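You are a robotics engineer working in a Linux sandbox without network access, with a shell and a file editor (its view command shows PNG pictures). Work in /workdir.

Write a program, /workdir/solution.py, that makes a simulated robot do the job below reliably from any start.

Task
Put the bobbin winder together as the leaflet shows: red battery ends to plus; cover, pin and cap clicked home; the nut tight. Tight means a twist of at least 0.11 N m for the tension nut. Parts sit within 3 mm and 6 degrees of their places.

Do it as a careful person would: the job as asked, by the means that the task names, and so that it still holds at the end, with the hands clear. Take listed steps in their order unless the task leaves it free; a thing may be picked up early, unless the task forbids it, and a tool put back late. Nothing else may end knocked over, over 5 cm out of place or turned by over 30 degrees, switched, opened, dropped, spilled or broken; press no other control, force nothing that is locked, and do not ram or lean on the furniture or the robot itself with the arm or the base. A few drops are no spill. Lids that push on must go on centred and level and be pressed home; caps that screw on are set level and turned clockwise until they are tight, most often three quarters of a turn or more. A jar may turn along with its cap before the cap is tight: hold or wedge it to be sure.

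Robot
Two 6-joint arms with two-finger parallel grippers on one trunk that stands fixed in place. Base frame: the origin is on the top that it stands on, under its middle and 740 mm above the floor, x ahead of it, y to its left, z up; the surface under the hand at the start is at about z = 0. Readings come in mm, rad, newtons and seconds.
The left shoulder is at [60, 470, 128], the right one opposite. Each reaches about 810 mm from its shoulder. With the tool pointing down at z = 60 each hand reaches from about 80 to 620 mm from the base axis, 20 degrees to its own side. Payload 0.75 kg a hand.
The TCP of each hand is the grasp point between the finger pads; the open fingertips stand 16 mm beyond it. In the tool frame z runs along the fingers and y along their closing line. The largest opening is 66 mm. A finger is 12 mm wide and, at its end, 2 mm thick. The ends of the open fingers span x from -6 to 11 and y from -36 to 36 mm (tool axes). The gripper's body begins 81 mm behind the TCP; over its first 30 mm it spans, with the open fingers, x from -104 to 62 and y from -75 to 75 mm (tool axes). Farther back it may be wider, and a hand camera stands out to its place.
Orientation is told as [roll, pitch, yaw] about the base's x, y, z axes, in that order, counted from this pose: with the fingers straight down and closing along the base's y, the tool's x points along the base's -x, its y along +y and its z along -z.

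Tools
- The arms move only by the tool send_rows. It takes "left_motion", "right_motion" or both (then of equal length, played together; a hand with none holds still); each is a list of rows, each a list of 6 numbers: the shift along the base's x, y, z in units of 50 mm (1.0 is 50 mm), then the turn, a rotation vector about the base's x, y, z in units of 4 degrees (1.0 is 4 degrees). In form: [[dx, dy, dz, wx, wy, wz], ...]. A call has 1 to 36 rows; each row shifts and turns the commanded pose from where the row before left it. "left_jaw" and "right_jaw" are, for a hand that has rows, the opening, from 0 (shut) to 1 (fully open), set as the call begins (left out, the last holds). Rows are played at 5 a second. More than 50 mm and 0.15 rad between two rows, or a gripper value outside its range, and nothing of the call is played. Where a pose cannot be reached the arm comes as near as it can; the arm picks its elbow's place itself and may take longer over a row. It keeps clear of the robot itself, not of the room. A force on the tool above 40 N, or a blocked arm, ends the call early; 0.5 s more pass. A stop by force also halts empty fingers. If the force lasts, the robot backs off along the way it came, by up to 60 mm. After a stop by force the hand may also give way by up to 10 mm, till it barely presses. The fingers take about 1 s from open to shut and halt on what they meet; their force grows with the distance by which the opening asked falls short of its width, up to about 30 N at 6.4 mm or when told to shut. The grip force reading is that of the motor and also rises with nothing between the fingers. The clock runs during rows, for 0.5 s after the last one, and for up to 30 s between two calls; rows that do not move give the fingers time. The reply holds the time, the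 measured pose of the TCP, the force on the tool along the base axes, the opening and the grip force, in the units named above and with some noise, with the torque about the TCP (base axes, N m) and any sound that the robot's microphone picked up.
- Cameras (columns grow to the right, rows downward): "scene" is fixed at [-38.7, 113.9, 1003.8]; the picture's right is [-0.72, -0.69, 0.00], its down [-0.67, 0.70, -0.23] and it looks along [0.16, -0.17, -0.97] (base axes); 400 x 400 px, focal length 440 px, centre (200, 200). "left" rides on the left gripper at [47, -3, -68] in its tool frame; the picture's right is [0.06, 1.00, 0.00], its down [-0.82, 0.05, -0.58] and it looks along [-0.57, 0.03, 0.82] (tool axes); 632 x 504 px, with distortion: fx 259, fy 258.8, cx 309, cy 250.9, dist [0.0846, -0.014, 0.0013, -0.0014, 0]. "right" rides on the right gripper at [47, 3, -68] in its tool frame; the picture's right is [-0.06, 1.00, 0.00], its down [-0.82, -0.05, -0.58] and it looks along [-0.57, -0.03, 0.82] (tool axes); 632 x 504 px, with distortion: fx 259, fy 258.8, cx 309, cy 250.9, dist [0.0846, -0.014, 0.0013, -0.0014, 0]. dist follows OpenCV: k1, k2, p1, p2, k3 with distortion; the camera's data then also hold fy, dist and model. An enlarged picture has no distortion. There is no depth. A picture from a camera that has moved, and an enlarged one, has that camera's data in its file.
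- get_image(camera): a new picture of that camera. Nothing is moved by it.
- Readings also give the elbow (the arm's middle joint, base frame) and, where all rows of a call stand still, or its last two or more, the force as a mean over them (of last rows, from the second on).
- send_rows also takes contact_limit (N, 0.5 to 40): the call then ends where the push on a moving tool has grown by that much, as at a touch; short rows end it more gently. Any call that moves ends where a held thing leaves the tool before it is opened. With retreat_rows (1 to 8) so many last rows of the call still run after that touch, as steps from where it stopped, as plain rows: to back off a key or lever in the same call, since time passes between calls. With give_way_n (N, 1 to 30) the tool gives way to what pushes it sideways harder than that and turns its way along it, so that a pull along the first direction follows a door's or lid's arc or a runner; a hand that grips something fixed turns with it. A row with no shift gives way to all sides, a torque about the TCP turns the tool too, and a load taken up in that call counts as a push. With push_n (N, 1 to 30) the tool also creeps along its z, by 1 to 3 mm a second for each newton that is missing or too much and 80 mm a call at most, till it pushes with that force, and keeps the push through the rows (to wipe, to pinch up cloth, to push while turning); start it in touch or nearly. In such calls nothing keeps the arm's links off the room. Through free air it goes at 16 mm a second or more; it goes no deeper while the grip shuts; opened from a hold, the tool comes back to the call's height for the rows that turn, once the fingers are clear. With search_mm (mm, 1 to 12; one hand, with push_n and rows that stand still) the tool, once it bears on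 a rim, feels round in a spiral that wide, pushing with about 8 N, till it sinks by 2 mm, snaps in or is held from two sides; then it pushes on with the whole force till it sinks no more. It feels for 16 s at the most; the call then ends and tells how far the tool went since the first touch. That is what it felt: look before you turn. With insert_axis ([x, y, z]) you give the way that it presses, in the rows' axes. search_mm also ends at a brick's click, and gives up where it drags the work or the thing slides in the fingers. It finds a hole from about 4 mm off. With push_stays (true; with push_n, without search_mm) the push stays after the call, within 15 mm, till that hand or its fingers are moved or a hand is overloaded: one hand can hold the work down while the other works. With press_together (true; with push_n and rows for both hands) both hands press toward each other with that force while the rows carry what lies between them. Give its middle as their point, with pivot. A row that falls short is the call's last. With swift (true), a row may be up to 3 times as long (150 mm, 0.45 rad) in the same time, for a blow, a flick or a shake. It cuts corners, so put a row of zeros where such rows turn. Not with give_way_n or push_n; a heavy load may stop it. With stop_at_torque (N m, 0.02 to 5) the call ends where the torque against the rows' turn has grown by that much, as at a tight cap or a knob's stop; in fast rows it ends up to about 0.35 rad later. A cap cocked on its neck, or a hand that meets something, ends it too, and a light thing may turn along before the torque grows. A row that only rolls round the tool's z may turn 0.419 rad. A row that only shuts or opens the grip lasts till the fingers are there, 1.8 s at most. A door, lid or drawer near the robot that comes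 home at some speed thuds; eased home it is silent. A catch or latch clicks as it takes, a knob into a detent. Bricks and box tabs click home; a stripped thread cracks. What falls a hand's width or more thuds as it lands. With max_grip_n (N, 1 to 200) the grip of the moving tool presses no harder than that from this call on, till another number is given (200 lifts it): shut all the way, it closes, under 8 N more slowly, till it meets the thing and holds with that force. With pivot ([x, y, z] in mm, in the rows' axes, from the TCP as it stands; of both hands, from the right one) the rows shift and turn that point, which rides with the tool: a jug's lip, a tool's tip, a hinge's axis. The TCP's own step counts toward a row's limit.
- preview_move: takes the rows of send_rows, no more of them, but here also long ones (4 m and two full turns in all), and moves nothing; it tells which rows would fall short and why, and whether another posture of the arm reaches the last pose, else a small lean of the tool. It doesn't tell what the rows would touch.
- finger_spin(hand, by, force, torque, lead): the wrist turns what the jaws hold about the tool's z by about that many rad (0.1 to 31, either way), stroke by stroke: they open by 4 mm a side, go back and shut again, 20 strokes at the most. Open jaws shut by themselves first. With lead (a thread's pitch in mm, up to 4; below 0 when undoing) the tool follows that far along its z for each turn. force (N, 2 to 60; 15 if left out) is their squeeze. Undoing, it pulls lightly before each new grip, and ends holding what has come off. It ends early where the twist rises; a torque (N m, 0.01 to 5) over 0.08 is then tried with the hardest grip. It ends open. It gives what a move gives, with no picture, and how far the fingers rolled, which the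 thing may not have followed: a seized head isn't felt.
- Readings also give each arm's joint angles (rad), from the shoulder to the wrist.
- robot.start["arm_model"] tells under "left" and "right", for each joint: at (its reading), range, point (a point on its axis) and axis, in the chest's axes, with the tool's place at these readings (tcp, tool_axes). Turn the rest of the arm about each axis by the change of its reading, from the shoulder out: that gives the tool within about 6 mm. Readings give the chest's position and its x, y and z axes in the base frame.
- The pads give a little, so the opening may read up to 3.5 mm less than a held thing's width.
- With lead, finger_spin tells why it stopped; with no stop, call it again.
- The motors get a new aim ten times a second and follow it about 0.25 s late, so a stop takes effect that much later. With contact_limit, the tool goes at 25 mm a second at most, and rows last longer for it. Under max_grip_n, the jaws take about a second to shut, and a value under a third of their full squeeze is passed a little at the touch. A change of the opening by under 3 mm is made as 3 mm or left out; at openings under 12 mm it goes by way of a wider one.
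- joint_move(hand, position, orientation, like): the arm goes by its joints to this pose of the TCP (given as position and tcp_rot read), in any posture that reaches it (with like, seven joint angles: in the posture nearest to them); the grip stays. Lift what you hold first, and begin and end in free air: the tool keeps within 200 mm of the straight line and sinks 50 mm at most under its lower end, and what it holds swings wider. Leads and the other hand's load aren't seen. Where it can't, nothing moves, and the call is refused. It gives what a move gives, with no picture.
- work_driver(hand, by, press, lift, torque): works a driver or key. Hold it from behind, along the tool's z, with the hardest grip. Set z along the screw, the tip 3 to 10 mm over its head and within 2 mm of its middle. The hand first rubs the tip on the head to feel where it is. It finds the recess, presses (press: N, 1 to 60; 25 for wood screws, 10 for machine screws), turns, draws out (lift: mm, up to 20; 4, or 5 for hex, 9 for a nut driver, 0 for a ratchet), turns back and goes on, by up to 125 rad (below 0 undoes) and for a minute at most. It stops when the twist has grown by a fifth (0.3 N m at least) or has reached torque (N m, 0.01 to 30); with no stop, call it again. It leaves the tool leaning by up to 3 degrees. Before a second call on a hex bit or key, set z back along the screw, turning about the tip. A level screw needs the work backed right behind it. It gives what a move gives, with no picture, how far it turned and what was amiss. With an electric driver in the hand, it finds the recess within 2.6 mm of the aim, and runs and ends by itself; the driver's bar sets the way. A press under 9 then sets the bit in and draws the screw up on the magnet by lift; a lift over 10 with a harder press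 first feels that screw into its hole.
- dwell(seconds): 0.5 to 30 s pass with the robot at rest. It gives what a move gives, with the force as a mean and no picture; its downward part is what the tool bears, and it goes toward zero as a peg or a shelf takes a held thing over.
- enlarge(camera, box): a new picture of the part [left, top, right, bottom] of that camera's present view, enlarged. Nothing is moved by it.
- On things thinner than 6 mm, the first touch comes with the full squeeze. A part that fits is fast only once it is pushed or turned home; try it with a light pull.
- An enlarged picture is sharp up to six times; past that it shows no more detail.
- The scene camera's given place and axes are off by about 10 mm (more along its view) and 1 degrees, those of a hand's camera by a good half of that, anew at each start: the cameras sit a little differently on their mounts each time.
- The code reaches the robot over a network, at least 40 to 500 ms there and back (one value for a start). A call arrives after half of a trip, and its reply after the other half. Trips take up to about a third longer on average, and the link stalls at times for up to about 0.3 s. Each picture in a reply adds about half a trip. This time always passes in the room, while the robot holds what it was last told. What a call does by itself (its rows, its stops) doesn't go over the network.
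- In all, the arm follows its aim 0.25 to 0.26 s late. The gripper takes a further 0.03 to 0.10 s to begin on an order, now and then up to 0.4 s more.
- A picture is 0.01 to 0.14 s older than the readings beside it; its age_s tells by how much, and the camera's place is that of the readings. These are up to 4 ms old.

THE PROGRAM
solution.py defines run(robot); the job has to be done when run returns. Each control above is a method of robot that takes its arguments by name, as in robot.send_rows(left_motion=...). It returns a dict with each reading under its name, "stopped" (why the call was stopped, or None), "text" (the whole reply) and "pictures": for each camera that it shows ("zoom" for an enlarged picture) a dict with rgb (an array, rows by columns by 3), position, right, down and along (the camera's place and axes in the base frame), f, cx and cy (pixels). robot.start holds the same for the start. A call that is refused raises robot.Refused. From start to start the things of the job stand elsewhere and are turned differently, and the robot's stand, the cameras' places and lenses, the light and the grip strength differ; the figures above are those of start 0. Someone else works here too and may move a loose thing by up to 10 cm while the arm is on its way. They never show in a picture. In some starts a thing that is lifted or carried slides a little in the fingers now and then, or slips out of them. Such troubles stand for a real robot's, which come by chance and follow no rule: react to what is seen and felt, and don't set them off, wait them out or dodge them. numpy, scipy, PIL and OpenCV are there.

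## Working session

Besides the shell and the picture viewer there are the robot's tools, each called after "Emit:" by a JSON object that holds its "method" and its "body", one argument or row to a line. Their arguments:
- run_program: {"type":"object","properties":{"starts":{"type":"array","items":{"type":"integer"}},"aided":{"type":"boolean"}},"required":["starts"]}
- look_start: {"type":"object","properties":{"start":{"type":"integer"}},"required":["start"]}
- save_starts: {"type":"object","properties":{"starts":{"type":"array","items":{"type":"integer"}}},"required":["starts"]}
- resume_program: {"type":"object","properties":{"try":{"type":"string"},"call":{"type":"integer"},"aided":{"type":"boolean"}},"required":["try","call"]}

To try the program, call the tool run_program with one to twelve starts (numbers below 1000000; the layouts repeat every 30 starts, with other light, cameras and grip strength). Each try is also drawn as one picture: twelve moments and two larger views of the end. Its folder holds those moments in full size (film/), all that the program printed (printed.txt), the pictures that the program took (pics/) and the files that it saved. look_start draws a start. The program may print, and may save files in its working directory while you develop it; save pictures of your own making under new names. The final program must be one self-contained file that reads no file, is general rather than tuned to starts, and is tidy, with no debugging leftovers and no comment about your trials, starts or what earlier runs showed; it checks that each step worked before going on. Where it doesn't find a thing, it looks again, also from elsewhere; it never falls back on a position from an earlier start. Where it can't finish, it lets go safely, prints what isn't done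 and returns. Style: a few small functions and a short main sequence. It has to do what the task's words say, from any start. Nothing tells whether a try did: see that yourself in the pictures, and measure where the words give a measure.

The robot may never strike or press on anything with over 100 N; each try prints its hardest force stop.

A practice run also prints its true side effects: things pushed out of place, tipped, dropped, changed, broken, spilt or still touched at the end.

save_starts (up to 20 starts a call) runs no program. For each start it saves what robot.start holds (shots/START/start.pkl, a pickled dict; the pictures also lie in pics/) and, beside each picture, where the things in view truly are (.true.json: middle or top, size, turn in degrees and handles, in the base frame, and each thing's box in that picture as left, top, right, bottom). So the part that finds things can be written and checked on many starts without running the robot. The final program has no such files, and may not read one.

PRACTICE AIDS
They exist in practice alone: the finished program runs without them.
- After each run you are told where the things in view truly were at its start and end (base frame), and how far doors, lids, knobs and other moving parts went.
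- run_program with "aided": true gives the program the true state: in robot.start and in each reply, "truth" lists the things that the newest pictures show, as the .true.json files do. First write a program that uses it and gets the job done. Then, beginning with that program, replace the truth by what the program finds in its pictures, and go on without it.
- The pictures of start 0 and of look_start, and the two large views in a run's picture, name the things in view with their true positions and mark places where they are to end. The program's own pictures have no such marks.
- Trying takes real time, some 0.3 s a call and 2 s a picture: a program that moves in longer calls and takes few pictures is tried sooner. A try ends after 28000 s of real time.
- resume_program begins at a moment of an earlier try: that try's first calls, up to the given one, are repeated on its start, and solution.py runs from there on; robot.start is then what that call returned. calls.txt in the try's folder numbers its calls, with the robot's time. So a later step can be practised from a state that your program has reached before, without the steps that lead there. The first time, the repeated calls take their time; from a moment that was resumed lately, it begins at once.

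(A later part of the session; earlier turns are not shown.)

Emit:
{"method": "run_program", "body": {
  "starts": [30,31,32,33,34,35,36,37,38,39,40,41],
  "aided": true
}}

```text
start 30: the program ran to its end; ended at 1564 s after 848 calls; force stops 0; side effects: bw spool is still touched; picture: runs/028_start30/film.png
truly, at the start (base frame, mm): bobbin winder body middle [186.0, 194.0, 42.0], turned 137.0 degrees; battery middle [159.0, -50.0, 15.0], turned 116.0 degrees; battery middle [104.0, -50.0, 15.0], turned 116.0 degrees; spool rest middle [284.0, -105.0, 19.0], turned -90.0 degrees; piecing thread spool middle [358.0, -263.0, 28.0], turned 8.0 degrees; tension disc middle [219.0, -40.0, 18.0], turned -90.0 degrees; tension disc middle [219.0, -90.0, 18.0], turned -90.0 degrees; tension spring middle [169.0, -177.0, 15.0], turned 57.0 degrees; large bobbin middle [219.0, -240.0, 20.0], turned -90.0 degrees; battery cover middle [129.0, -190.0, 18.0], turned -90.0 degrees; spool pin middle [284.0, -240.0, 57.0], turned -90.0 degrees; spool cap middle [112.0, -300.0, 13.0], turned -151.0 degrees; tension nut middle [219.0, -190.0, 16.0], turned -90.0 degrees; bobbin winder leaflet middle [451.0, 4.0, 133.0], turned -92.0 degrees; grey parts tray middle [194.0, -140.0, 13.0], turned -90.0 degrees
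truly, at the end (base frame, mm): bobbin winder body middle [126.0, 203.0, 42.0], turned 137.0 degrees; spool rest middle [284.0, -105.0, 19.0], turned -90.0 degrees; piecing thread spool middle [332.0, -400.0, 178.0], turned -62.0 degrees; tension disc middle [219.0, -40.0, 18.0], turned -90.0 degrees; tension disc middle [219.0, -90.0, 18.0], turned -90.0 degrees; tension spring middle [169.0, -177.0, 15.0], turned 57.0 degrees; large bobbin middle [219.0, -240.0, 20.0], turned -90.0 degrees; battery cover middle [73.0, 204.0, 46.0], turned -42.0 degrees; spool pin middle [247.0, 36.0, 49.0], turned -165.0 degrees; spool cap middle [112.0, -301.0, 13.0], turned -151.0 degrees; tension nut middle [219.0, -190.0, 16.0], turned -90.0 degrees; grey parts tray middle [194.0, -140.0, 13.0], turned -90.0 degrees; bobbin winder leaflet middle [451.0, 4.0, 133.0], turned -92.0 degrees
262s c154 the body is not where it was
575s c316 the left arm cannot go straight there
755s c408 the pin is not where it was
1548s c844 the pin could not be fitted

start 31: the program ran to its end; ended at 1571 s after 933 calls; force stops 0; side effects: none; picture: runs/028_start31/film.png
truly, at the start (base frame, mm): bobbin winder body middle [270.0, 117.0, 42.0], turned -158.0 degrees; battery middle [209.0, -150.0, 15.0], turned 148.0 degrees; battery middle [154.0, -150.0, 15.0], turned 148.0 degrees; spool rest middle [334.0, -205.0, 19.0], turned -90.0 degrees; piecing thread spool middle [8.0, -218.0, 28.0], turned -25.0 degrees; tension disc middle [269.0, -140.0, 18.0], turned -90.0 degrees; tension disc middle [269.0, -190.0, 18.0], turned -90.0 degrees; large bobbin middle [269.0, -340.0, 20.0], turned -90.0 degrees; battery cover middle [180.0, -257.0, 18.0],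 turned 72.0 degrees; spool pin middle [334.0, -340.0, 57.0], turned -90.0 degrees; spool cap middle [146.0, -50.0, 8.0], turned 91.0 degrees; tension nut middle [269.0, -290.0, 16.0], turned -90.0 degrees; grey parts tray middle [244.0, -240.0, 13.0], turned -90.0 degrees
truly, at the end (base frame, mm): bobbin winder body middle [269.0, 119.0, 42.0], turned -158.0 degrees; spool rest middle [347.0, 141.0, 54.0], turned -112.0 degrees; piecing thread spool middle [347.0, 140.0, 85.0], turned -31.0 degrees; tension disc middle [261.0, 152.0, 48.0], turned -68.0 degrees; tension disc middle [261.0, 153.0, 52.0], turned -53.0 degrees; tension spring middle [261.0, 153.0, 61.0], turned 173.0 degrees; large bobbin middle [187.0, 122.0, 52.0], turned -23.0 degrees; battery cover middle [246.0, 71.0, 46.0], turned -158.0 degrees; spool cap middle [347.0, 140.0, 121.0], turned 129.0 degrees; tension nut middle [261.0, 152.0, 75.0], turned -134.0 degrees; grey parts tray middle [244.0, -239.0, 13.0], turned -90.0 degrees; bobbin winder leaflet middle [528.0, -61.0, 133.0], turned -92.0 degrees

start 32: the program ran to its end; ended at 1736 s after 929 calls; force stops 0; side effects: none; picture: runs/028_start32/film.png
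truly, at the start (base frame, mm): bobbin winder body middle [256.0, 173.0, 42.0], turned -70.0 degrees; battery middle [228.0, -56.0, 15.0], turned 126.0 degrees; battery middle [174.0, -61.0, 15.0], turned 126.0 degrees; spool rest middle [358.0, -99.0, 19.0], turned -85.0 degrees; piecing thread spool middle [543.0, -291.0, 28.0], turned 107.0 degrees; tension disc middle [287.0, -40.0, 18.0], turned -85.0 degrees; tension disc middle [292.0, -90.0, 18.0], turned -85.0 degrees; tension spring middle [311.0, -193.0, 15.0], turned -75.0 degrees; large bobbin middle [306.0, -239.0, 20.0], turned -85.0 degrees; battery cover middle [213.0, -221.0, 18.0], turned 96.0 degrees; spool pin middle [371.0, -233.0, 57.0], turned -85.0 degrees; spool cap middle [119.0, -151.0, 8.0], turned -49.0 degrees; tension nut middle [252.0, -170.0, 16.0], turned -90.0 degrees; grey parts tray middle [272.0, -142.0, 13.0], turned -85.0 degrees; bobbin winder leaflet middle [557.0, -1.0, 133.0], turned -84.0 degrees
truly, at the end (base frame, mm): bobbin winder body middle [255.0, 173.0, 42.0], turned -71.0 degrees; spool rest middle [237.0, 253.0, 54.0], turned 79.0 degrees; piecing thread spool middle [238.0, 252.0, 85.0], turned -160.0 degrees; tension disc middle [221.0, 167.0, 48.0], turned -161.0 degrees; tension disc middle [221.0, 167.0, 52.0], turned -26.0 degrees; tension spring middle [221.0, 167.0, 61.0], turned 4.0 degrees; large bobbin middle [247.0, 91.0, 52.0], turned -177.0 degrees; battery cover middle [302.0, 147.0, 46.0], turned 109.0 degrees; spool cap middle [238.0, 252.0, 121.0], turned -135.0 degrees; tension nut middle [221.0, 167.0, 75.0], turned 163.0 degrees; grey parts tray middle [271.0, -143.0, 13.0], turned -85.0 degrees
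1666s c898 the body is not where it was

start 33: the program ran to its end; ended at 1398 s after 834 calls; force stops 0; side effects: none; picture: runs/028_start33/film.png
truly, at the start (base frame, mm): bobbin winder body middle [157.0, 205.0, 42.0], turned -63.0 degrees; battery middle [159.0, -50.0, 15.0], turned 157.0 degrees; battery middle [104.0, -50.0, 15.0], turned 157.0 degrees; spool rest middle [284.0, -105.0, 19.0], turned -90.0 degrees; piecing thread spool middle [390.0, -204.0, 28.0], turned -165.0 degrees; tension disc middle [219.0, -40.0, 18.0], turned -90.0 degrees; tension disc middle [219.0, -90.0, 18.0], turned -90.0 degrees; large bobbin middle [219.0, -240.0, 20.0], turned -90.0 degrees; battery cover middle [129.0, -190.0, 18.0], turned -90.0 degrees; spool pin middle [284.0, -240.0, 57.0], turned -90.0 degrees; spool cap middle [257.0, -21.0, 18.0], turned -179.0 degrees; tension nut middle [175.0, -191.0, 16.0], turned 70.0 degrees; bobbin winder leaflet middle [448.0, 69.0, 133.0], turned -91.0 degrees; grey parts tray middle [194.0, -140.0, 13.0], turned -90.0 degrees
truly, at the end (base frame, mm): bobbin winder body middle [190.0, 215.0, 42.0], turned -58.0 degrees; spool rest middle [156.0, 287.0, 54.0], turned 106.0 degrees; piecing thread spool middle [157.0, 288.0, 85.0], turned 76.0 degrees; tension disc middle [158.0, 201.0, 48.0], turned -118.0 degrees; tension disc middle [159.0, 202.0, 52.0], turned -133.0 degrees; tension spring middle [159.0, 201.0, 61.0], turned 139.0 degrees; large bobbin middle [202.0, 133.0, 52.0], turned -163.0 degrees; battery cover middle [242.0, 200.0, 46.0], turned 122.0 degrees; spool cap middle [156.0, 288.0, 121.0], turned 152.0 degrees; tension nut middle [159.0, 201.0, 75.0], turned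 7.0 degrees; grey parts tray middle [194.0, -140.0, 13.0], turned -90.0 degrees; bobbin winder leaflet middle [448.0, 69.0, 133.0], turned -91.0 degrees

start 34: the program ran to its end; ended at 1989 s after 1342 calls; force stops 0; side effects: none; picture: runs/028_start34/film.png
truly, at the start (base frame, mm): bobbin winder body middle [224.0, 136.0, 42.0], turned 20.0 degrees; battery middle [159.0, -100.0, 15.0], turned 136.0 degrees; battery middle [104.0, -100.0, 15.0], turned 136.0 degrees; spool rest middle [284.0, -155.0, 19.0], turned -90.0 degrees; piecing thread spool middle [214.0, -432.0, 28.0], turned -29.0 degrees; tension disc middle [219.0, -90.0, 18.0], turned -90.0 degrees; tension disc middle [219.0, -140.0, 18.0], turned -90.0 degrees; large bobbin middle [219.0, -290.0, 20.0], turned -90.0 degrees; battery cover middle [129.0, -240.0, 18.0], turned -90.0 degrees; spool pin middle [284.0, -290.0, 57.0], turned -90.0 degrees; spool cap middle [271.0, -250.0, 16.0], turned -165.0 degrees; tension nut middle [209.0, -206.0, 16.0], turned 135.0 degrees; bobbin winder leaflet middle [482.0, -17.0, 133.0], turned -90.0 degrees; grey parts tray middle [194.0, -190.0, 13.0], turned -90.0 degrees
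truly, at the end (base frame, mm): bobbin winder body middle [222.0, 137.0, 42.0], turned 19.0 degrees; spool rest middle [143.0, 120.0, 54.0], turned -132.0 degrees; piecing thread spool middle [143.0, 120.0, 85.0], turned -10.0 degrees; tension disc middle [228.0, 103.0, 48.0], turned 19.0 degrees; tension disc middle [228.0, 103.0, 52.0], turned 19.0 degrees; tension spring middle [228.0, 103.0, 61.0], turned -23.0 degrees; large bobbin middle [304.0, 130.0, 52.0], turned -176.0 degrees; battery cover middle [248.0, 184.0, 46.0], turned -161.0 degrees; spool cap middle [143.0, 121.0, 121.0], turned 123.0 degrees; tension nut middle [228.0, 104.0, 75.0], turned 161.0 degrees; grey parts tray middle [194.0, -190.0, 13.0], turned -90.0 degrees; bobbin winder leaflet middle [482.0, -17.0, 133.0], turned -90.0 degrees
549s c373 the cover does not go into its seat
910s c616 the spool does not go into its seat
1522s c1056 the second disc sits badly in the hand

start 35: the program ran to its end; ended at 1351 s after 805 calls; force stops 0; side effects: none; picture: runs/028_start35/film.png
truly, at the start (base frame, mm): bobbin winder body middle [305.0, 211.0, 42.0], turned -90.0 degrees; battery middle [275.0, -47.0, 15.0], turned 144.0 degrees; battery middle [221.0, -36.0, 15.0], turned 144.0 degrees; spool rest middle [387.0, -125.0, 19.0], turned -101.0 degrees; piecing thread spool middle [373.0, -194.0, 36.0], turned -101.0 degrees; tension disc middle [336.0, -48.0, 18.0], turned -101.0 degrees; tension disc middle [326.0, -98.0, 18.0], turned -101.0 degrees; tension spring middle [257.0, -172.0, 15.0], turned 110.0 degrees; large bobbin middle [297.0, -245.0, 20.0], turned -101.0 degrees; battery cover middle [218.0, -178.0, 18.0], turned -101.0 degrees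; spool pin middle [360.0, -257.0, 57.0], turned -101.0 degrees; spool cap middle [423.0, -7.0, 14.0], turned -128.0 degrees; tension nut middle [307.0, -196.0, 16.0], turned -101.0 degrees; grey parts tray middle [292.0, -142.0, 13.0], turned -101.0 degrees; bobbin winder leaflet middle [580.0, 75.0, 133.0], turned -90.0 degrees
truly, at the end (base frame, mm): bobbin winder body middle [302.0, 212.0, 42.0], turned -91.0 degrees; spool rest middle [314.0, 293.0, 54.0], turned -166.0 degrees; piecing thread spool middle [313.0, 292.0, 85.0], turned -29.0 degrees; tension disc middle [268.0, 218.0, 48.0], turned -77.0 degrees; tension disc middle [267.0, 218.0, 52.0], turned -91.0 degrees; large bobbin middle [266.0, 139.0, 52.0], turned -106.0 degrees; battery cover middle [337.0, 172.0, 46.0], turned -91.0 degrees; spool cap middle [313.0, 292.0, 121.0], turned -72.0 degrees; tension nut middle [268.0, 218.0, 75.0], turned -175.0 degrees; grey parts tray middle [292.0, -142.0, 13.0], turned -101.0 degrees; bobbin winder leaflet middle [580.0, 75.0, 133.0], turned -90.0 degrees
563s c340 the rest sits badly in the hand
794s c485 the first disc sits badly in the hand

start 36: the program ran to its end; ended at 1489 s after 861 calls; force stops 0; side effects: none; picture: runs/028_start36/film.png
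truly, at the start (base frame, mm): bobbin winder body middle [227.0, 104.0, 42.0], turned -93.0 degrees; battery middle [247.0, -112.0, 15.0], turned 122.0 degrees; battery middle [192.0, -115.0, 15.0], turned 122.0 degrees; spool rest middle [374.0, -162.0, 19.0], turned -88.0 degrees; piecing thread spool middle [377.0, -16.0, 28.0], turned 121.0 degrees; tension disc middle [306.0, -100.0, 18.0], turned -88.0 degrees; tension disc middle [308.0, -150.0, 18.0], turned -88.0 degrees; tension spring middle [276.0, -239.0, 15.0], turned 2.0 degrees; large bobbin middle [314.0, -300.0, 20.0], turned -88.0 degrees; battery cover middle [209.0, -271.0, 18.0], turned -111.0 degrees; spool pin middle [379.0, -297.0, 57.0], turned -88.0 degrees; spool cap middle [464.0, -326.0, 8.0], turned -8.0 degrees; tension nut middle [312.0, -250.0, 16.0], turned -88.0 degrees; bobbin winder leaflet middle [544.0, -34.0, 133.0], turned -92.0 degrees; grey parts tray middle [285.0, -201.0, 13.0], turned -88.0 degrees
truly, at the end (base frame, mm): bobbin winder body middle [225.0, 105.0, 42.0], turned -94.0 degrees; spool rest middle [241.0, 184.0, 54.0], turned 101.0 degrees; piecing thread spool middle [242.0, 185.0, 85.0], turned 117.0 degrees; large bobbin middle [186.0, 33.0, 52.0], turned -154.0 degrees; battery cover middle [258.0, 63.0, 46.0], turned 86.0 degrees; spool cap middle [241.0, 184.0, 121.0], turned -42.0 degrees; tension nut middle [192.0, 113.0, 75.0], turned -146.0 degrees; grey parts tray middle [285.0, -201.0, 13.0], turned -88.0 degrees; bobbin winder leaflet middle [544.0, -34.0, 133.0], turned -92.0 degrees
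265s c155 the second battery does not go into its seat

start 37: the program ran to its end; ended at 1629 s after 844 calls; force stops 0; side effects: none; picture: runs/028_start37/film.png
truly, at the start (base frame, mm): bobbin winder body middle [145.0, 189.0, 42.0], turned -93.0 degrees; battery middle [159.0, -50.0, 15.0], turned 130.0 degrees; battery middle [104.0, -50.0, 15.0], turned 130.0 degrees; spool rest middle [284.0, -105.0, 19.0], turned -90.0 degrees; piecing thread spool middle [370.0, -292.0, 28.0], turned -48.0 degrees; tension disc middle [219.0, -40.0, 18.0], turned -90.0 degrees; tension disc middle [219.0, -90.0, 18.0], turned -90.0 degrees; large bobbin middle [219.0, -240.0, 20.0], turned -90.0 degrees; battery cover middle [129.0, -190.0, 18.0], turned -90.0 degrees; spool pin middle [284.0, -240.0, 57.0], turned -90.0 degrees; spool cap middle [300.0, 118.0, 8.0], turned -2.0 degrees; tension nut middle [219.0, -190.0, 16.0], turned -90.0 degrees; bobbin winder leaflet middle [443.0, -25.0, 133.0], turned -91.0 degrees; grey parts tray middle [194.0, -140.0, 13.0], turned -90.0 degrees
truly, at the end (base frame, mm): bobbin winder body middle [181.0, 191.0, 42.0], turned -98.0 degrees; spool rest middle [202.0, 269.0, 54.0], turned 67.0 degrees; piecing thread spool middle [202.0, 268.0, 85.0], turned -161.0 degrees; large bobbin middle [137.0, 121.0, 52.0], turned -128.0 degrees; battery cover middle [211.0, 147.0, 46.0], turned -98.0 degrees; spool cap middle [202.0, 269.0, 121.0], turned 66.0 degrees; tension nut middle [148.0, 201.0, 75.0], turned -76.0 degrees; grey parts tray middle [194.0, -141.0, 13.0], turned -90.0 degrees; bobbin winder leaflet middle [443.0, -25.0, 133.0], turned -91.0 degrees

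start 38: the program ran to its end; ended at 1239 s after 829 calls; force stops 0; side effects: none; picture: runs/028_start38/film.png
truly, at the start (base frame, mm): bobbin winder body middle [190.0, 206.0, 42.0], turned 74.0 degrees; battery middle [159.0, -50.0, 15.0], turned 162.0 degrees; battery middle [104.0, -50.0, 15.0], turned 162.0 degrees; spool rest middle [284.0, -105.0, 19.0], turned -90.0 degrees; piecing thread spool middle [424.0, -248.0, 28.0], turned -14.0 degrees; tension disc middle [219.0, -40.0, 18.0], turned -90.0 degrees; tension disc middle [219.0, -90.0, 18.0], turned -90.0 degrees; tension spring middle [175.0, -119.0, 15.0], turned 23.0 degrees; large bobbin middle [219.0, -240.0, 20.0], turned -90.0 degrees; battery cover middle [129.0, -190.0, 18.0], turned -90.0 degrees; spool pin middle [284.0, -240.0, 57.0], turned -90.0 degrees; spool cap middle [270.0, -13.0, 18.0], turned 109.0 degrees; tension nut middle [192.0, -194.0, 16.0], turned 137.0 degrees; grey parts tray middle [194.0, -140.0, 13.0], turned -90.0 degrees; bobbin winder leaflet middle [482.0, 49.0, 133.0], turned -92.0 degrees
truly, at the end (base frame, mm): bobbin winder body middle [189.0, 209.0, 42.0], turned 75.0 degrees; spool rest middle [159.0, 134.0, 54.0], turned -105.0 degrees; piecing thread spool middle [158.0, 135.0, 85.0], turned -120.0 degrees; tension disc middle [220.0, 195.0, 48.0], turned -91.0 degrees; tension disc middle [220.0, 195.0, 52.0], turned -91.0 degrees; tension spring middle [220.0, 195.0, 61.0], turned 60.0 degrees; large bobbin middle [242.0, 272.0, 52.0], turned -30.0 degrees; battery cover middle [165.0, 257.0, 46.0], turned -105.0 degrees; spool cap middle [159.0, 134.0, 121.0], turned 63.0 degrees; tension nut middle [221.0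, 195.0, 75.0], turned -96.0 degrees; grey parts tray middle [194.0, -140.0, 13.0], turned -90.0 degrees; bobbin winder leaflet middle [482.0, 49.0, 133.0], turned -92.0 degrees
885s c571 the spring is not where it was

start 39: the program ran to its end; ended at 1373 s after 764 calls; force stops 0; side effects: none; picture: runs/028_start39/film.png
truly, at the start (base frame, mm): bobbin winder body middle [160.0, 220.0, 42.0], turned -109.0 degrees; battery middle [159.0, -50.0, 15.0], turned 157.0 degrees; battery middle [104.0, -50.0, 15.0], turned 157.0 degrees; spool rest middle [284.0, -105.0, 19.0], turned -90.0 degrees; piecing thread spool middle [344.0, -103.0, 28.0], turned -13.0 degrees; tension disc middle [219.0, -40.0, 18.0], turned -90.0 degrees; tension disc middle [219.0, -90.0, 18.0], turned -90.0 degrees; tension spring middle [167.0, -96.0, 15.0], turned 112.0 degrees; large bobbin middle [219.0, -240.0, 20.0], turned -90.0 degrees; battery cover middle [129.0, -190.0, 18.0], turned -90.0 degrees; spool pin middle [284.0, -240.0, 57.0], turned -90.0 degrees; spool cap middle [313.0, 10.0, 15.0], turned -158.0 degrees; tension nut middle [208.0, -193.0, 16.0], turned -34.0 degrees; bobbin winder leaflet middle [479.0, 20.0, 133.0], turned -90.0 degrees; grey parts tray middle [194.0, -140.0, 13.0], turned -90.0 degrees
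truly, at the end (base frame, mm): bobbin winder body middle [159.0, 221.0, 42.0], turned -110.0 degrees; spool rest middle [196.0, 293.0, 54.0], turned 70.0 degrees; piecing thread spool middle [195.0, 293.0, 85.0], turned -153.0 degrees; tension disc middle [129.0, 237.0, 48.0], turned -139.0 degrees; tension disc middle [129.0, 237.0, 52.0], turned -49.0 degrees; tension spring middle [128.0, 238.0, 61.0], turned 12.0 degrees; large bobbin middle [101.0, 162.0, 52.0], turned 71.0 degrees; battery cover middle [179.0, 171.0, 46.0], turned -110.0 degrees; spool cap middle [195.0, 293.0, 121.0], turned -116.0 degrees; tension nut middle [128.0, 237.0, 75.0], turned 44.0 degrees; grey parts tray middle [194.0, -140.0, 13.0], turned -90.0 degrees; bobbin winder leaflet middle [479.0, 20.0, 133.0], turned -90.0 degrees

start 40: the program ran to its end; ended at 1302 s after 833 calls; force stops 0; side effects: none; picture: runs/028_start40/film.png
truly, at the start (base frame, mm): bobbin winder body middle [253.0, 168.0, 42.0], turned 40.0 degrees; battery middle [259.0, -50.0, 15.0], turned 140.0 degrees; battery middle [204.0, -50.0, 15.0], turned 140.0 degrees; spool rest middle [384.0, -105.0, 19.0], turned -90.0 degrees; piecing thread spool middle [483.0, -273.0, 28.0], turned 76.0 degrees; tension disc middle [319.0, -40.0, 18.0], turned -90.0 degrees; tension disc middle [319.0, -90.0, 18.0], turned -90.0 degrees; tension spring middle [339.0, -152.0, 15.0], turned -113.0 degrees; large bobbin middle [319.0, -240.0, 20.0], turned -90.0 degrees; battery cover middle [229.0, -190.0, 18.0], turned -90.0 degrees; spool pin middle [384.0, -240.0, 57.0], turned -90.0 degrees; spool cap middle [445.0, -200.0, 13.0], turned 105.0 degrees; tension nut middle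 [319.0, -190.0, 16.0], turned -90.0 degrees; bobbin winder leaflet middle [581.0, 48.0, 133.0], turned -89.0 degrees; grey parts tray middle [294.0, -140.0, 13.0], turned -90.0 degrees
truly, at the end (base frame, mm): bobbin winder body middle [253.0, 169.0, 42.0], turned 40.0 degrees; spool rest middle [185.0, 125.0, 54.0], turned -111.0 degrees; piecing thread spool middle [185.0, 126.0, 85.0], turned 130.0 degrees; tension disc middle [271.0, 139.0, 48.0], turned -171.0 degrees; tension disc middle [271.0, 140.0, 52.0], turned -113.0 degrees; tension spring middle [270.0, 139.0, 61.0], turned 40.0 degrees; large bobbin middle [332.0, 190.0, 52.0], turned 70.0 degrees; battery cover middle [261.0, 222.0, 46.0], turned -140.0 degrees; spool cap middle [185.0, 125.0, 121.0], turned -82.0 degrees; tension nut middle [270.0, 139.0, 75.0], turned 165.0 degrees; grey parts tray middle [294.0, -139.0, 13.0], turned -90.0 degrees
160s c104 the first battery sits badly in the hand

start 41: the program ran to its end; ended at 1566 s after 838 calls; force stops 0; side effects: none; picture: runs/028_start41/film.png
truly, at the start (base frame, mm): bobbin winder body middle [219.0, 117.0, 42.0], turned 80.0 degrees; battery middle [218.0, -108.0, 15.0], turned 171.0 degrees; battery middle [163.0, -113.0, 15.0], turned 171.0 degrees; spool rest middle [348.0, -150.0, 19.0], turned -84.0 degrees; piecing thread spool middle [335.0, -209.0, 36.0], turned 101.0 degrees; tension disc middle [277.0, -92.0, 18.0], turned -84.0 degrees; tension disc middle [282.0, -142.0, 18.0], turned -84.0 degrees; tension spring middle [283.0, -246.0, 15.0], turned 124.0 degrees; large bobbin middle [297.0, -291.0, 20.0], turned -84.0 degrees; battery cover middle [182.0, -225.0, 18.0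], turned -65.0 degrees; spool pin middle [361.0, -284.0, 57.0], turned -84.0 degrees; spool cap middle [375.0, -30.0, 15.0], turned 45.0 degrees; tension nut middle [247.0, -208.0, 16.0], turned 178.0 degrees; bobbin winder leaflet middle [521.0, -48.0, 133.0], turned -89.0 degrees; grey parts tray middle [262.0, -194.0, 13.0], turned -84.0 degrees
truly, at the end (base frame, mm): bobbin winder body middle [219.0, 117.0, 42.0], turned 79.0 degrees; spool rest middle [195.0, 39.0, 54.0], turned 79.0 degrees; piecing thread spool middle [195.0, 39.0, 85.0], turned -14.0 degrees; tension disc middle [252.0, 105.0, 48.0], turned -85.0 degrees; tension disc middle [252.0, 105.0, 52.0], turned -130.0 degrees; tension spring middle [252.0, 105.0, 61.0], turned 50.0 degrees; large bobbin middle [266.0, 184.0, 52.0], turned 109.0 degrees; battery cover middle [191.0, 163.0, 46.0], turned 80.0 degrees; spool cap middle [195.0, 40.0, 121.0], turned 95.0 degrees; tension nut middle [252.0, 106.0, 75.0], turned 55.0 degrees; grey parts tray middle [262.0, -194.0, 13.0], turned -84.0 degrees; bobbin winder leaflet middle [521.0, -48.0, 133.0], turned -89.0 degrees
```

```bash
cd /workdir && grep -v "^    lower\|^    width\|loose\|press" runs/028_start30/log.txt | cut -c1-220 | sed -n 1,140p
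```

```text
  [001] calibrate_camera r  q=0.99 at (-3.4,-4.9,2.7) tilt 0.5 d=(-0.4,0.1,0.7,0.2,-0.5,-0.2)
  [002] calibrate_camera l  q=1.00 at (-2.4,2.9,-4.3) tilt 0.8 d=(-0.4,-0.1,1.7,-0.3,-0.7,0.5)
search_large scene [('body', [183.0, 185.0, 0.0]), ('tray', [189.0, -156.0, 0.0]), ('leaflet', [448.0, -14.0, 0.0])] t=13 cpu=10 call=11
  [003] sight l body q=0.94 at (187.3,189.8,0.5) tilt 0.8 d=(0,0,0,0,0,0)
  [004] sight l body q=0.91 at (182.1,191.2,0.1) tilt 0.2 d=(0,0,0,0,0,0)
  [005] sight l body q=0.93 at (182.6,192.6,-0.2) tilt 0.1 d=(0,0,0,0,0,0)
  [006] sight l body q=0.92 at (181.7,193.5,0) tilt 0.2 d=(0,0,0,0,0,0)
  [007] sight l body q=0.93 at (180.9,193.7,-0.1) tilt 0.2 d=(0,0,0,0,0,0)
  [008] sight l tray q=0.75 at (187,-140.5,-1.3) tilt 0.6 d=(0,0,0,0,0,0)
  [009] sight r tray q=0.80 at (184.5,-130.3,-1.2) tilt 1.7 d=(-0.1,0,0,0,0,0)
  [010] sight r tray q=0.88 at (186.9,-141.3,0) tilt 0.6 d=(0,0,0,0,0,0)
  [011] sight r tray q=0.85 at (185.7,-141.1,0) tilt 0.3 d=(0,0,0,0,0,0)
  [012] sight r tray q=0.84 at (186.2,-140,0.3) tilt 0.1 d=(0,0,0,0,0,0)
  [013] sight r tray q=0.80 at (186.9,-140.5,0.1) tilt 0.1 d=(0,0,0,0,0,0)
  [014] sight r tray q=0.86 at (187.2,-140.3,0) tilt 0.2 d=(-0.1,0,0.1,0,0,0)
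calibrate_arms (np.True_, np.float64(1.6)) t=114 cpu=18 call=51
  [015] calibrate_scene s  q=0.77 at (184.3,-150.1,11.1) tilt 0.3 d=(-12.2,-10.6,11.1,0.2,-0.2,-1)
search_large scene [('body', [179.0, 195.0, 0.0]), ('leaflet', [447.0, 2.0, 0.0])] t=114 cpu=24 call=53
survey  t=114 cpu=24 call=53
  [016] measure s first battery q=0.90 at (152.5,-51.3,8) tilt 0.0 d=(0.9,1.1,0,0,0,-0.1)
  [017] measure s second battery q=0.89 at (97.1,-51.8,8) tilt 0.0 d=(1,0.7,0,0,0,-0.2)
  [018] measure s cover q=0.99 at (122.8,-192.3,8) tilt 0.0 d=(1.6,0.4,0,0,0,-0.1)
  [019] measure s pin q=0.82 at (275,-235.1,8) tilt 0.0 d=(-4.5,-2.6,0,0,0,0)
  [020] measure s rest q=0.85 at (278.2,-105.4,15) tilt 0.0 d=(0.8,1.4,0,0,0,0)
  [021] measure s cap q=0.02 at (277.8,-37.2,14.9) tilt 4.4 d=(-2.4,1.4,-0.1,-3.1,-3.1,0)
  [022] measure s first disc q=0.62 at (212.7,-40.7,16) tilt 0.0 d=(0.7,1.4,0,0,0,0)
  [023] measure s second disc q=0.56 at (212.9,-91,16) tilt 0.0 d=(1,1.2,0,0,0,0)
  [024] measure s spring q=0.13 at (212.9,-135,8) tilt 0.0 d=(-5,1,0,0,0,0)
  [025] measure s nut q=0.67 at (213.1,-191.4,8) tilt 1.9 d=(1.4,0.8,0,-0.1,-1.9,0)
  [026] measure s bobbin q=0.91 at (213.5,-241.9,14) tilt 0.0 d=(1.9,0.9,0,0,0,0)
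  [027] measure s spring q=0.51 at (14.6,-125.3,0) tilt 0.0 d=(0.2,-0.5,0,0,0,0)
  [028] measure s spool q=0.52 at (353.8,-263.8,0) tilt 0.0 d=(0.4,-0.9,0,0,0,0)
search_small scene [('first battery', [152.0, -51.0, 8.0]), ('second battery', [97.0, -52.0, 8.0]), ('cover', [123.0, -192.0, 8.0]), ('pin', [275.0, -235.0, 8.0]), ('rest', [278.0, -105.0, 15.0]), ('spool', [354.0, -264.
  [029] measure r cap q=0.03 at (281,-40.3,15.1) tilt 3.3 d=(0.7,4.6,0.1,2.2,-2.5,0)
search_small right [('cap', None)] t=155 cpu=44 call=103
  [030] measure r cap q=0.05 at (272.1,-45,14.8) tilt 1.7 d=(5.4,-4.3,-0.2,-1.2,-1.2,0)
  [031] measure r cap q=0.82 at (106,-299.4,7) tilt 16.8 d=(-0.3,0,0.5,-0.8,0.8,0)
search_small right [('cap', [106.0, -299.0, 7.0])] t=172 cpu=48 call=115
-- advance first battery call 117 t=189
take relay right first battery 2.5 lean 5 t=189 cpu=51
  [032] measure r first battery q=0.91 at (151.4,-50.5,8.1) tilt 0.0 d=(-0.8,-1.1,0.1,0,0,-0.1)
-- advance first battery call 127 t=213
  [033] measure_held r first battery q=0.95 at (265.1,33.7,40.7) tilt 0.3 d=(0.3,1.1,1.9,-0.1,0.1,0.1)
set_down right  t=231 cpu=53 call=137
-- advance first battery call 137 t=231
take fit left first battery 2.6 lean 0 t=231 cpu=53
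  [034] measure l first battery q=0.95 at (267.4,35.5,0) tilt 0.0 d=(-0.8,1.2,0,0,0,0.1)
-- advance first battery call 148 t=255
  [035] measure_held l first battery q=0.95 at (143.2,179.2,88.8) tilt 1.5 d=(1.5,0.5,1.5,0.1,-1.3,0.1)
  [036] measure_body l  q=0.07 at (194.9,185.4,-3.3) tilt 0.0 d=(-0.5,0.3,-0.9,0,0,-0.6)
SETBACK the body is not where it was
Trying again: the body is not where it was.
search_large scene [('body', [118.0, 204.0, 0.0])] t=275 cpu=58 call=158
-- advance first battery call 158 t=275
  [037] measure_held l first battery q=0.95 at (81.2,184.8,88.7) tilt 14.8 d=(1.6,2.5,6.1,0,-1.2,0.1)
  [038] measure_body l  q=0.88 at (121,205,0.1) tilt 0.3 d=(0.1,-0.1,0.2,-0.2,0,0.1)
  [039] measure l first battery q=0.93 at (86.7,185.2,36.6) tilt 14.9 d=(0.4,-0.1,0.2,0,0,0)
   seat off [ 0.36 -0.07  0.23]
install first battery  t=306 cpu=59 call=178
-- advance second battery call 178 t=306
take relay right second battery 2.8 lean 20 t=306 cpu=62
  [040] measure r second battery q=0.90 at (98.1,-50.9,8.1) tilt 0.0 d=(-0.9,1,0.1,0,0,0.1)
-- advance second battery call 189 t=334
  [041] measure_held r second battery q=0.90 at (253.2,35.6,41.2) tilt 0.1 d=(-1,-0.8,4.8,0.1,0.2,-0.1)
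set_down right  t=352 cpu=64 call=200
-- advance second battery call 200 t=352
take fit left second battery 7.3 lean 20 t=352 cpu=64
  [042] measure l second battery q=1.00 at (254.4,37.3,0.2) tilt 0.0 d=(-0.3,0.6,0.2,0,0,0)
-- advance second battery call 213 t=382
  [043] measure_held l second battery q=0.99 at (45,223.4,89.2) tilt 14.8 d=(1.2,2.8,6,0,-0.8,0)
  [044] measure_body l  q=0.83 at (121.3,205.1,0) tilt 0.2 d=(0,0,0.1,0,0,0)
  [045] measure l second battery q=0.90 at (45.1,222.6,36.5) tilt 15.0 d=(0.3,0.4,0,0,0,0.1)
   seat off [0.3  0.36 0.01]
install second battery  t=410 cpu=66 call=233
-- advance cover call 233 t=410
take relay right cover 3.4 lean 0 t=410 cpu=70
  [046] measure r cover q=0.75 at (122.8,-189,8.1) tilt 0.0 d=(-3.2,0,0.1,0,0,-0.1)
-- advance cover call 245 t=440
  [047] measure_held r cover q=0.84 at (251.7,59.7,38.5) tilt 3.2 d=(-1.5,-0.5,-0.3,-0.1,3.2,-0.3)
set_down right  t=459 cpu=71 call=255
-- advance cover call 255 t=459
take relay left cover 2.5 lean 0 t=459 cpu=73
  [048] measure l cover q=0.80 at (254.4,60.7,0) tilt 0.0 d=(-0.1,0.9,0,0,0,-0.3)
-- advance cover call 266 t=487
  [049] measure_held l cover q=0.92 at (240.6,37,37.1) tilt 0.0 d=(-1.8,0,-2,0,-0.1,0.1)
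set_down left  t=508 cpu=75 call=276
-- advance cover call 276 t=508
take fit left cover 10.2 lean 20 t=508 cpu=75
  [050] measure l cover q=0.68 at (239.9,34.7,0.2) tilt 0.0 d=(-1.8,-0.9,0.2,0,0,-0.3)
-- advance cover call 285 t=528
  [051] measure_held l cover q=0.89 at (68.2,206,90.4) tilt 0.5 d=(-0.4,-0.6,4.3,-0.2,0.1,0.7)
  [052] measure_body l  q=0.85 at (120.4,205.1,0.4) tilt 0.2 d=(0.2,-0.1,-0.2,-0.1,0,-0.2)
SETBACK the left arm cannot go straight there
Trying again: the left arm cannot go straight there.
-- advance cover call 317 t=581
take fit left cover 11.5 lean 29 t=581 cpu=77
  [053] measure l cover q=0.68 at (66.1,205.3,36.4) tilt 0.7 d=(3.2,-0.7,0.2,0,0,0.3)
-- advance cover call 326 t=600
  [054] measure_held l cover q=0.93 at (68,202.6,92.4) tilt 1.2 d=(1.9,-0.5,10.2,0.4,1.4,-0.1)
  [055] measure_body l  q=0.92 at (121.3,205.1,0.5) tilt 0.2 d=(0,0,0.1,0,0,0)
    ! l 622 345 ['heard: snap']
  [056] measure l cover q=0.89 at (67.6,204.9,36.8) tilt 0.2 d=(0.3,-0.2,0.1,0,0,0.2)
   seat off [ 0.34 -0.24  0.11]
install cover  t=626 cpu=78 call=348
-- advance pin call 348 t=626
take relay right spool 2.0 lean 0 t=626 cpu=80
  [057] measure r spool q=0.51 at (351.8,-262.8,0.1) tilt 0.0 d=(-2,1,0.1,0,0,0)
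-- advance pin call 359 t=653
  [058] measure_held r spool q=0.67 at (241.4,32.6,39.4) tilt 0.4 d=(-1.2,0.4,2.9,-0.2,-0.7,0)
set_down right  t=682 cpu=81 call=370
-- advance pin call 370 t=682
take relay right pin 1.3 lean 0 t=682 cpu=81
  [059] measure r pin q=0.68 at (278.4,-240.8,8) tilt 0.0 d=(5.7,3.4,0,0,0,0)
-- advance pin call 379 t=703
  [060] measure_held r pin q=1.00 at (241.8,35.6,87.4) tilt 0.6 d=(-0.2,0.3,3.2,-0.3,-0.5,0)
  [061] measure r spool q=0.74 at (241.3,34.4,0) tilt 0.0 d=(-0.7,1.6,0,0,0,0)
-- advance pin call 403 t=743
take fit left pin 0.9 lean 0 t=743 cpu=82
  [062] measure l pin q=0.33 at (231.3,46.6,0) tilt 0.0 d=(15.6,2.5,0,0,0,0)
SETBACK the pin is not where it was
Trying again: the pin is not where it was.
  [063] measure s pin q=0.11 at (283.4,-235.6,8) tilt 0.0 d=(-4,5.7,0,0,0,0)
  [064] measure s pin q=0.29 at (245.9,6.6,0) tilt 0.0 d=(-4,3.1,0,0,0,0)
search_small scene [('pin', None)] t=765 cpu=88 call=432
  [065] measure r pin q=0.09 at (282.3,-235.8,8) tilt 0.0 d=(-3.7,4.6,0,0,0,0)
search_small right [('pin', None)] t=784 cpu=93 call=450
search_small right [('pin', None)] t=801 cpu=96 call=460
  [066] measure r pin q=0.40 at (314.2,-260,8) tilt 0.0 d=(-0.1,3.3,0,0,0,0)
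search_small right [('pin', None)] t=820 cpu=99 call=472
search_small right [('pin', None)] t=832 cpu=102 call=485
  [067] measure l pin q=0.00 at (279.7,-234.6,8) tilt 0.0 d=(-5,2,0,0,0,0)
  [068] measure l pin q=0.95 at (422.6,212.2,0) tilt 0.0 d=(-6.6,0.2,0,0,0,0)
search_small left [('pin', [423.0, 212.0, -0.0])] t=850 cpu=109 call=509
-- advance pin call 511 t=869
take relay left spool 1.1 lean 0 t=869 cpu=110
  [069] measure l spool q=0.56 at (241.7,34.1,0.2) tilt 0.0 d=(-0.5,-0.2,0.2,0,0,0)
-- advance pin call 520 t=888
  [070] measure_held l spool q=0.77 at (241.5,35.8,41.1) tilt 0.6 d=(-1.3,-0.2,1.2,0.1,-0.6,-0.1)
set_down left  t=907 cpu=111 call=530
-- advance pin call 530 t=907
```

View /workdir/runs/028_start30/film.png

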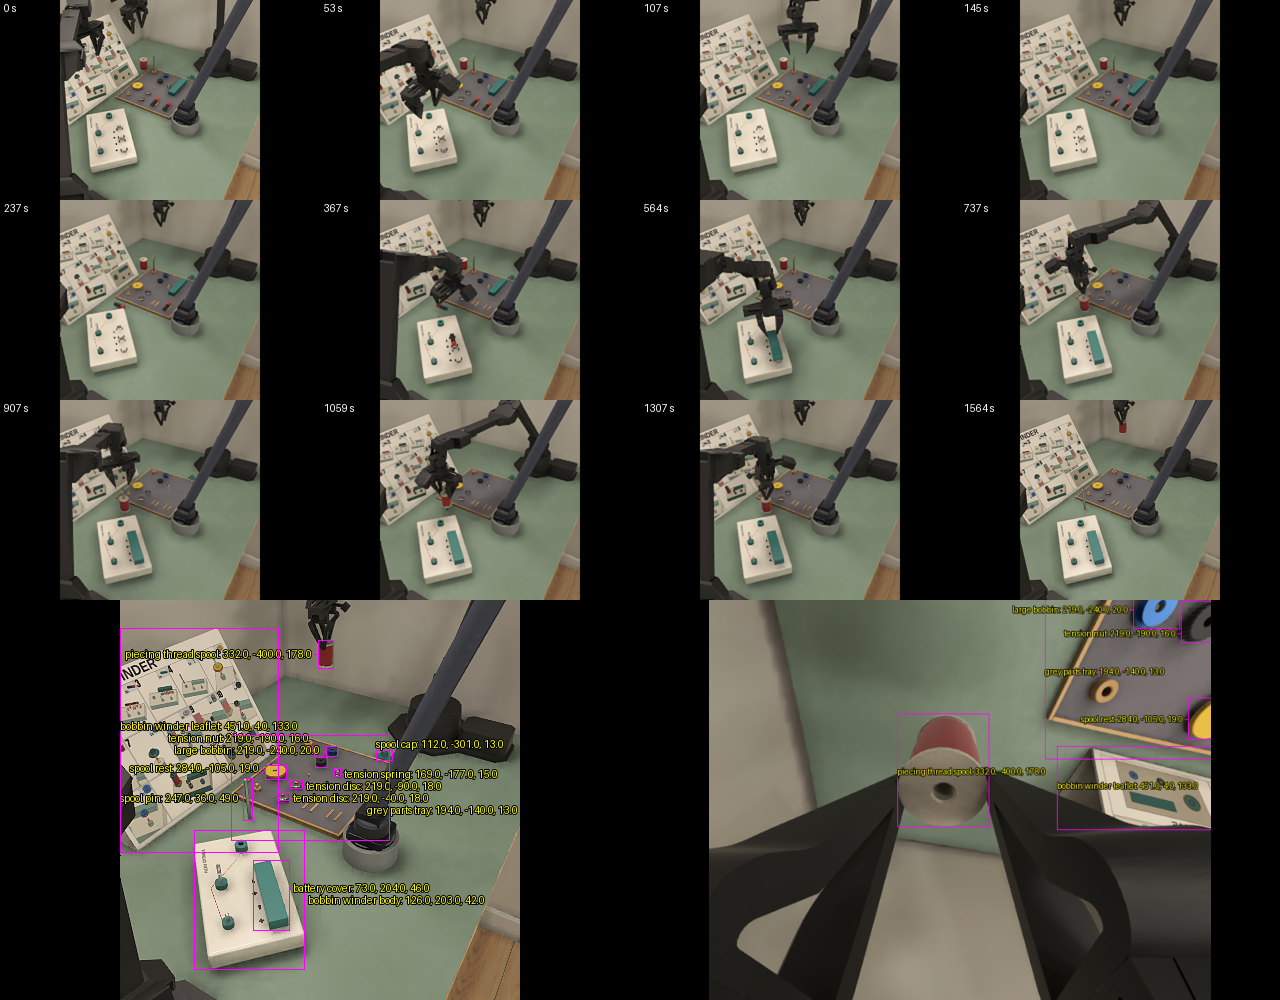

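```bash
cd /workdir && cat tools/mont.py; grep -v "^    lower\|^    width\|loose\|press" runs/028_start30/log.txt | cut -c1-200 | sed -n 140,175p; grep -h "measure . pin\|measure . spool" runs/028_start*/log.txt | awk '{print $3,$4,$5}' | sort | uniq -c | awk '{printf "%s %s %s x%s; ", $2,$3,$4,$1}'
```

```text
import sys,cv2,numpy as np
def mont(ims,cols,size=None):
    if size: ims=[cv2.resize(i,size,interpolation=cv2.INTER_AREA if i.shape[1]>size[0] else cv2.INTER_CUBIC) for i in ims]
    h=max(i.shape[0] for i in ims);w=max(i.shape[1] for i in ims)
    rows=(len(ims)+cols-1)//cols
    o=np.zeros((rows*h,cols*w,3),np.uint8)
    for k,i in enumerate(ims):
        o[k//cols*h:k//cols*h+i.shape[0],k%cols*w:k%cols*w+i.shape[1]]=i
    return o
if __name__=='__main__':
    out=sys.argv[1];cols=int(sys.argv[2]);sc=float(sys.argv[3])
    ims=[cv2.imread(f) for f in sys.argv[4:]]
    ims=[cv2.resize(i,None,fx=sc,fy=sc,interpolation=cv2.INTER_AREA if sc<1 else cv2.INTER_CUBIC) for i in ims]
    cv2.imwrite(out,mont(ims,cols))
-- advance pin call 530 t=907
take relay left spool 1.2 lean 0 t=907 cpu=113
  [071] measure l spool q=0.61 at (240.4,36.4,0.2) tilt 0.0 d=(-0.9,-0.2,0.2,0,0,0)
-- advance pin call 539 t=925
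  [072] measure_held l spool q=0.71 at (265,37.3,41.6) tilt 0.2 d=(-1,-1.9,1.4,-0.1,0,-0.1)
set_down left  t=947 cpu=114 call=548
-- advance pin call 548 t=947
take relay left spool 1.1 lean 0 t=947 cpu=115
  [073] measure l spool q=0.57 at (264.3,37.5,0.1) tilt 0.0 d=(0.7,-1.7,0.1,0,0,0)
-- advance pin call 558 t=968
  [074] measure_held l spool q=0.72 at (241.6,38.5,39.4) tilt 0.7 d=(2.1,-1.9,0.8,-0.2,-0.2,0)
set_down left  t=990 cpu=116 call=568
-- advance pin call 568 t=990
take relay left spool 1.3 lean 0 t=990 cpu=118
  [075] measure l spool q=0.51 at (241.7,37.7,0.1) tilt 0.0 d=(1.8,-0.4,0.1,0,0,0)
-- advance pin call 579 t=1010
  [076] measure_held l spool q=0.73 at (228.5,34.4,42.5) tilt 0.3 d=(-1,0.3,1.5,0.3,-0.3,0)
set_down left  t=1031 cpu=119 call=588
-- advance pin call 588 t=1031
take relay right spool 1.1 lean 0 t=1031 cpu=120
  [077] measure r spool q=0.54 at (228.5,35.2,0.1) tilt 0.0 d=(-1.5,-0.7,0.1,0,0,0)
-- advance pin call 601 t=1059
  [078] measure_held r spool q=0.71 at (229,36.3,41.2) tilt 0.4 d=(-0.5,0.2,2.9,0,-0.6,0)
set_down right  t=1077 cpu=121 call=611
-- advance pin call 611 t=1077
take relay left spool 1.1 lean 0 t=1077 cpu=123
  [079] measure l spool q=0.64 at (230,37.9,0.4) tilt 0.0 d=(-0.5,0.9,0.4,0,0,0)
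-- advance pin call 623 t=1108
  [080] measure_held l spool q=0.72 at (240,36.9,39.6) tilt 0.3 d=(-2.3,-0.3,0.9,0.4,-0.3,0)
set_down left  t=1127 cpu=124 call=632
-- advance pin call 632 t=1127
take relay left spool 1.1 lean 0 t=1127 cpu=125
  [081] measure l spool q=0.55 at (241.1,36.1,0.2) tilt 0.0 d=(-0.6,-0.9,0.2,0,0,0)
-- advance pin call 641 t=1145
  [082] measure_held l spool q=0.70 at (240.3,37,40.7) tilt 0.5 d=(0,-1.5,1.6,0,-0.5,-0.1)
set_down left  t=1161 cpu=126 call=650
l pin q=0.00 x1; l pin q=0.33 x1; l pin q=0.46 x1; l pin q=0.48 x1; l pin q=0.57 x1; l pin q=0.58 x1; l pin q=0.60 x1; l pin q=0.63 x1; l pin q=0.66 x1; l pin q=0.67 x2; l pin q=0.69 x1; l pin q=0.74 x2; l pin q=0.76 x1; l pin q=0.78 x1; l pin q=0.80 x1; l pin q=0.81 x1; l pin q=0.83 x1; l pin q=0.86 x1; l pin q=0.88 x1; l pin q=0.89 x1; l pin q=0.90 x1; l pin q=0.93 x1; l pin q=0.95 x1; l spool q=0.44 x1; l spool q=0.47 x1; l spool q=0.51 x2; l spool q=0.54 x1; l spool q=0.55 x2; l spool q=0.56 x4; l spool q=0.57 x3; l spool q=0.59 x2; l spool q=0.60 x2; l spool q=0.61 x2; l spool q=0.62 x1; l spool q=0.63 x2; l spool q=0.64 x1; l spool q=0.66 x1; l spool q=0.67 x1; l spool q=0.69 x1; l spool q=0.74 x1; l spool q=0.75 x1; l spool q=0.77 x1; l spool q=0.80 x1; l spool q=0.81 x1; l spool q=0.84 x2; l spool q=0.85 x1; l spool q=0.87 x1; l spool q=0.88 x1; l spool q=0.89 x1; r pin q=0.09 x1; r pin q=0.40 x1; r pin q=0.68 x2; r pin q=0.69 x1; r pin q=0.73 x1; r pin q=0.74 x1; r pin q=0.77 x1; r pin q=0.78 x1; r pin q=0.80 x2; r pin q=0.81 x1; r pin q=0.82 x2; r spool q=0.45 x1; r spool q=0.47 x1; r spool q=0.48 x1; r spool q=0.51 x2; r spool q=0.54 x1; r spool q=0.56 x3; r spool q=0.59 x1; r spool q=0.60 x1; r spool q=0.62 x1; r spool q=0.63 x1; r spool q=0.66 x1; r spool q=0.69 x2; r spool q=0.70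 x1; r spool q=0.72 x1; r spool q=0.73 x2; r spool q=0.74 x1; r spool q=0.77 x1; r spool q=0.79 x1; r spool q=0.85 x2; s pin q=0.11 x1; s pin q=0.29 x1; s pin q=0.52 x1; s pin q=0.74 x1; s pin q=0.76 x1; s pin q=0.79 x2; s pin q=0.81 x1; s pin q=0.82 x1; s pin q=0.83 x1; s pin q=0.85 x2; s pin q=0.94 x1; s pin q=0.95 x1; s spool q=0.52 x1; s spool q=0.56 x1; s spool q=0.63 x1; s spool q=0.66 x1; s spool q=0.67 x1; s spool q=0.76 x2; s spool q=0.77 x2; s spool q=0.86 x1; s spool q=0.87 x1; s spool q=0.89 x1; 
```

View /workdir/runs/028_start30/f062.jpg

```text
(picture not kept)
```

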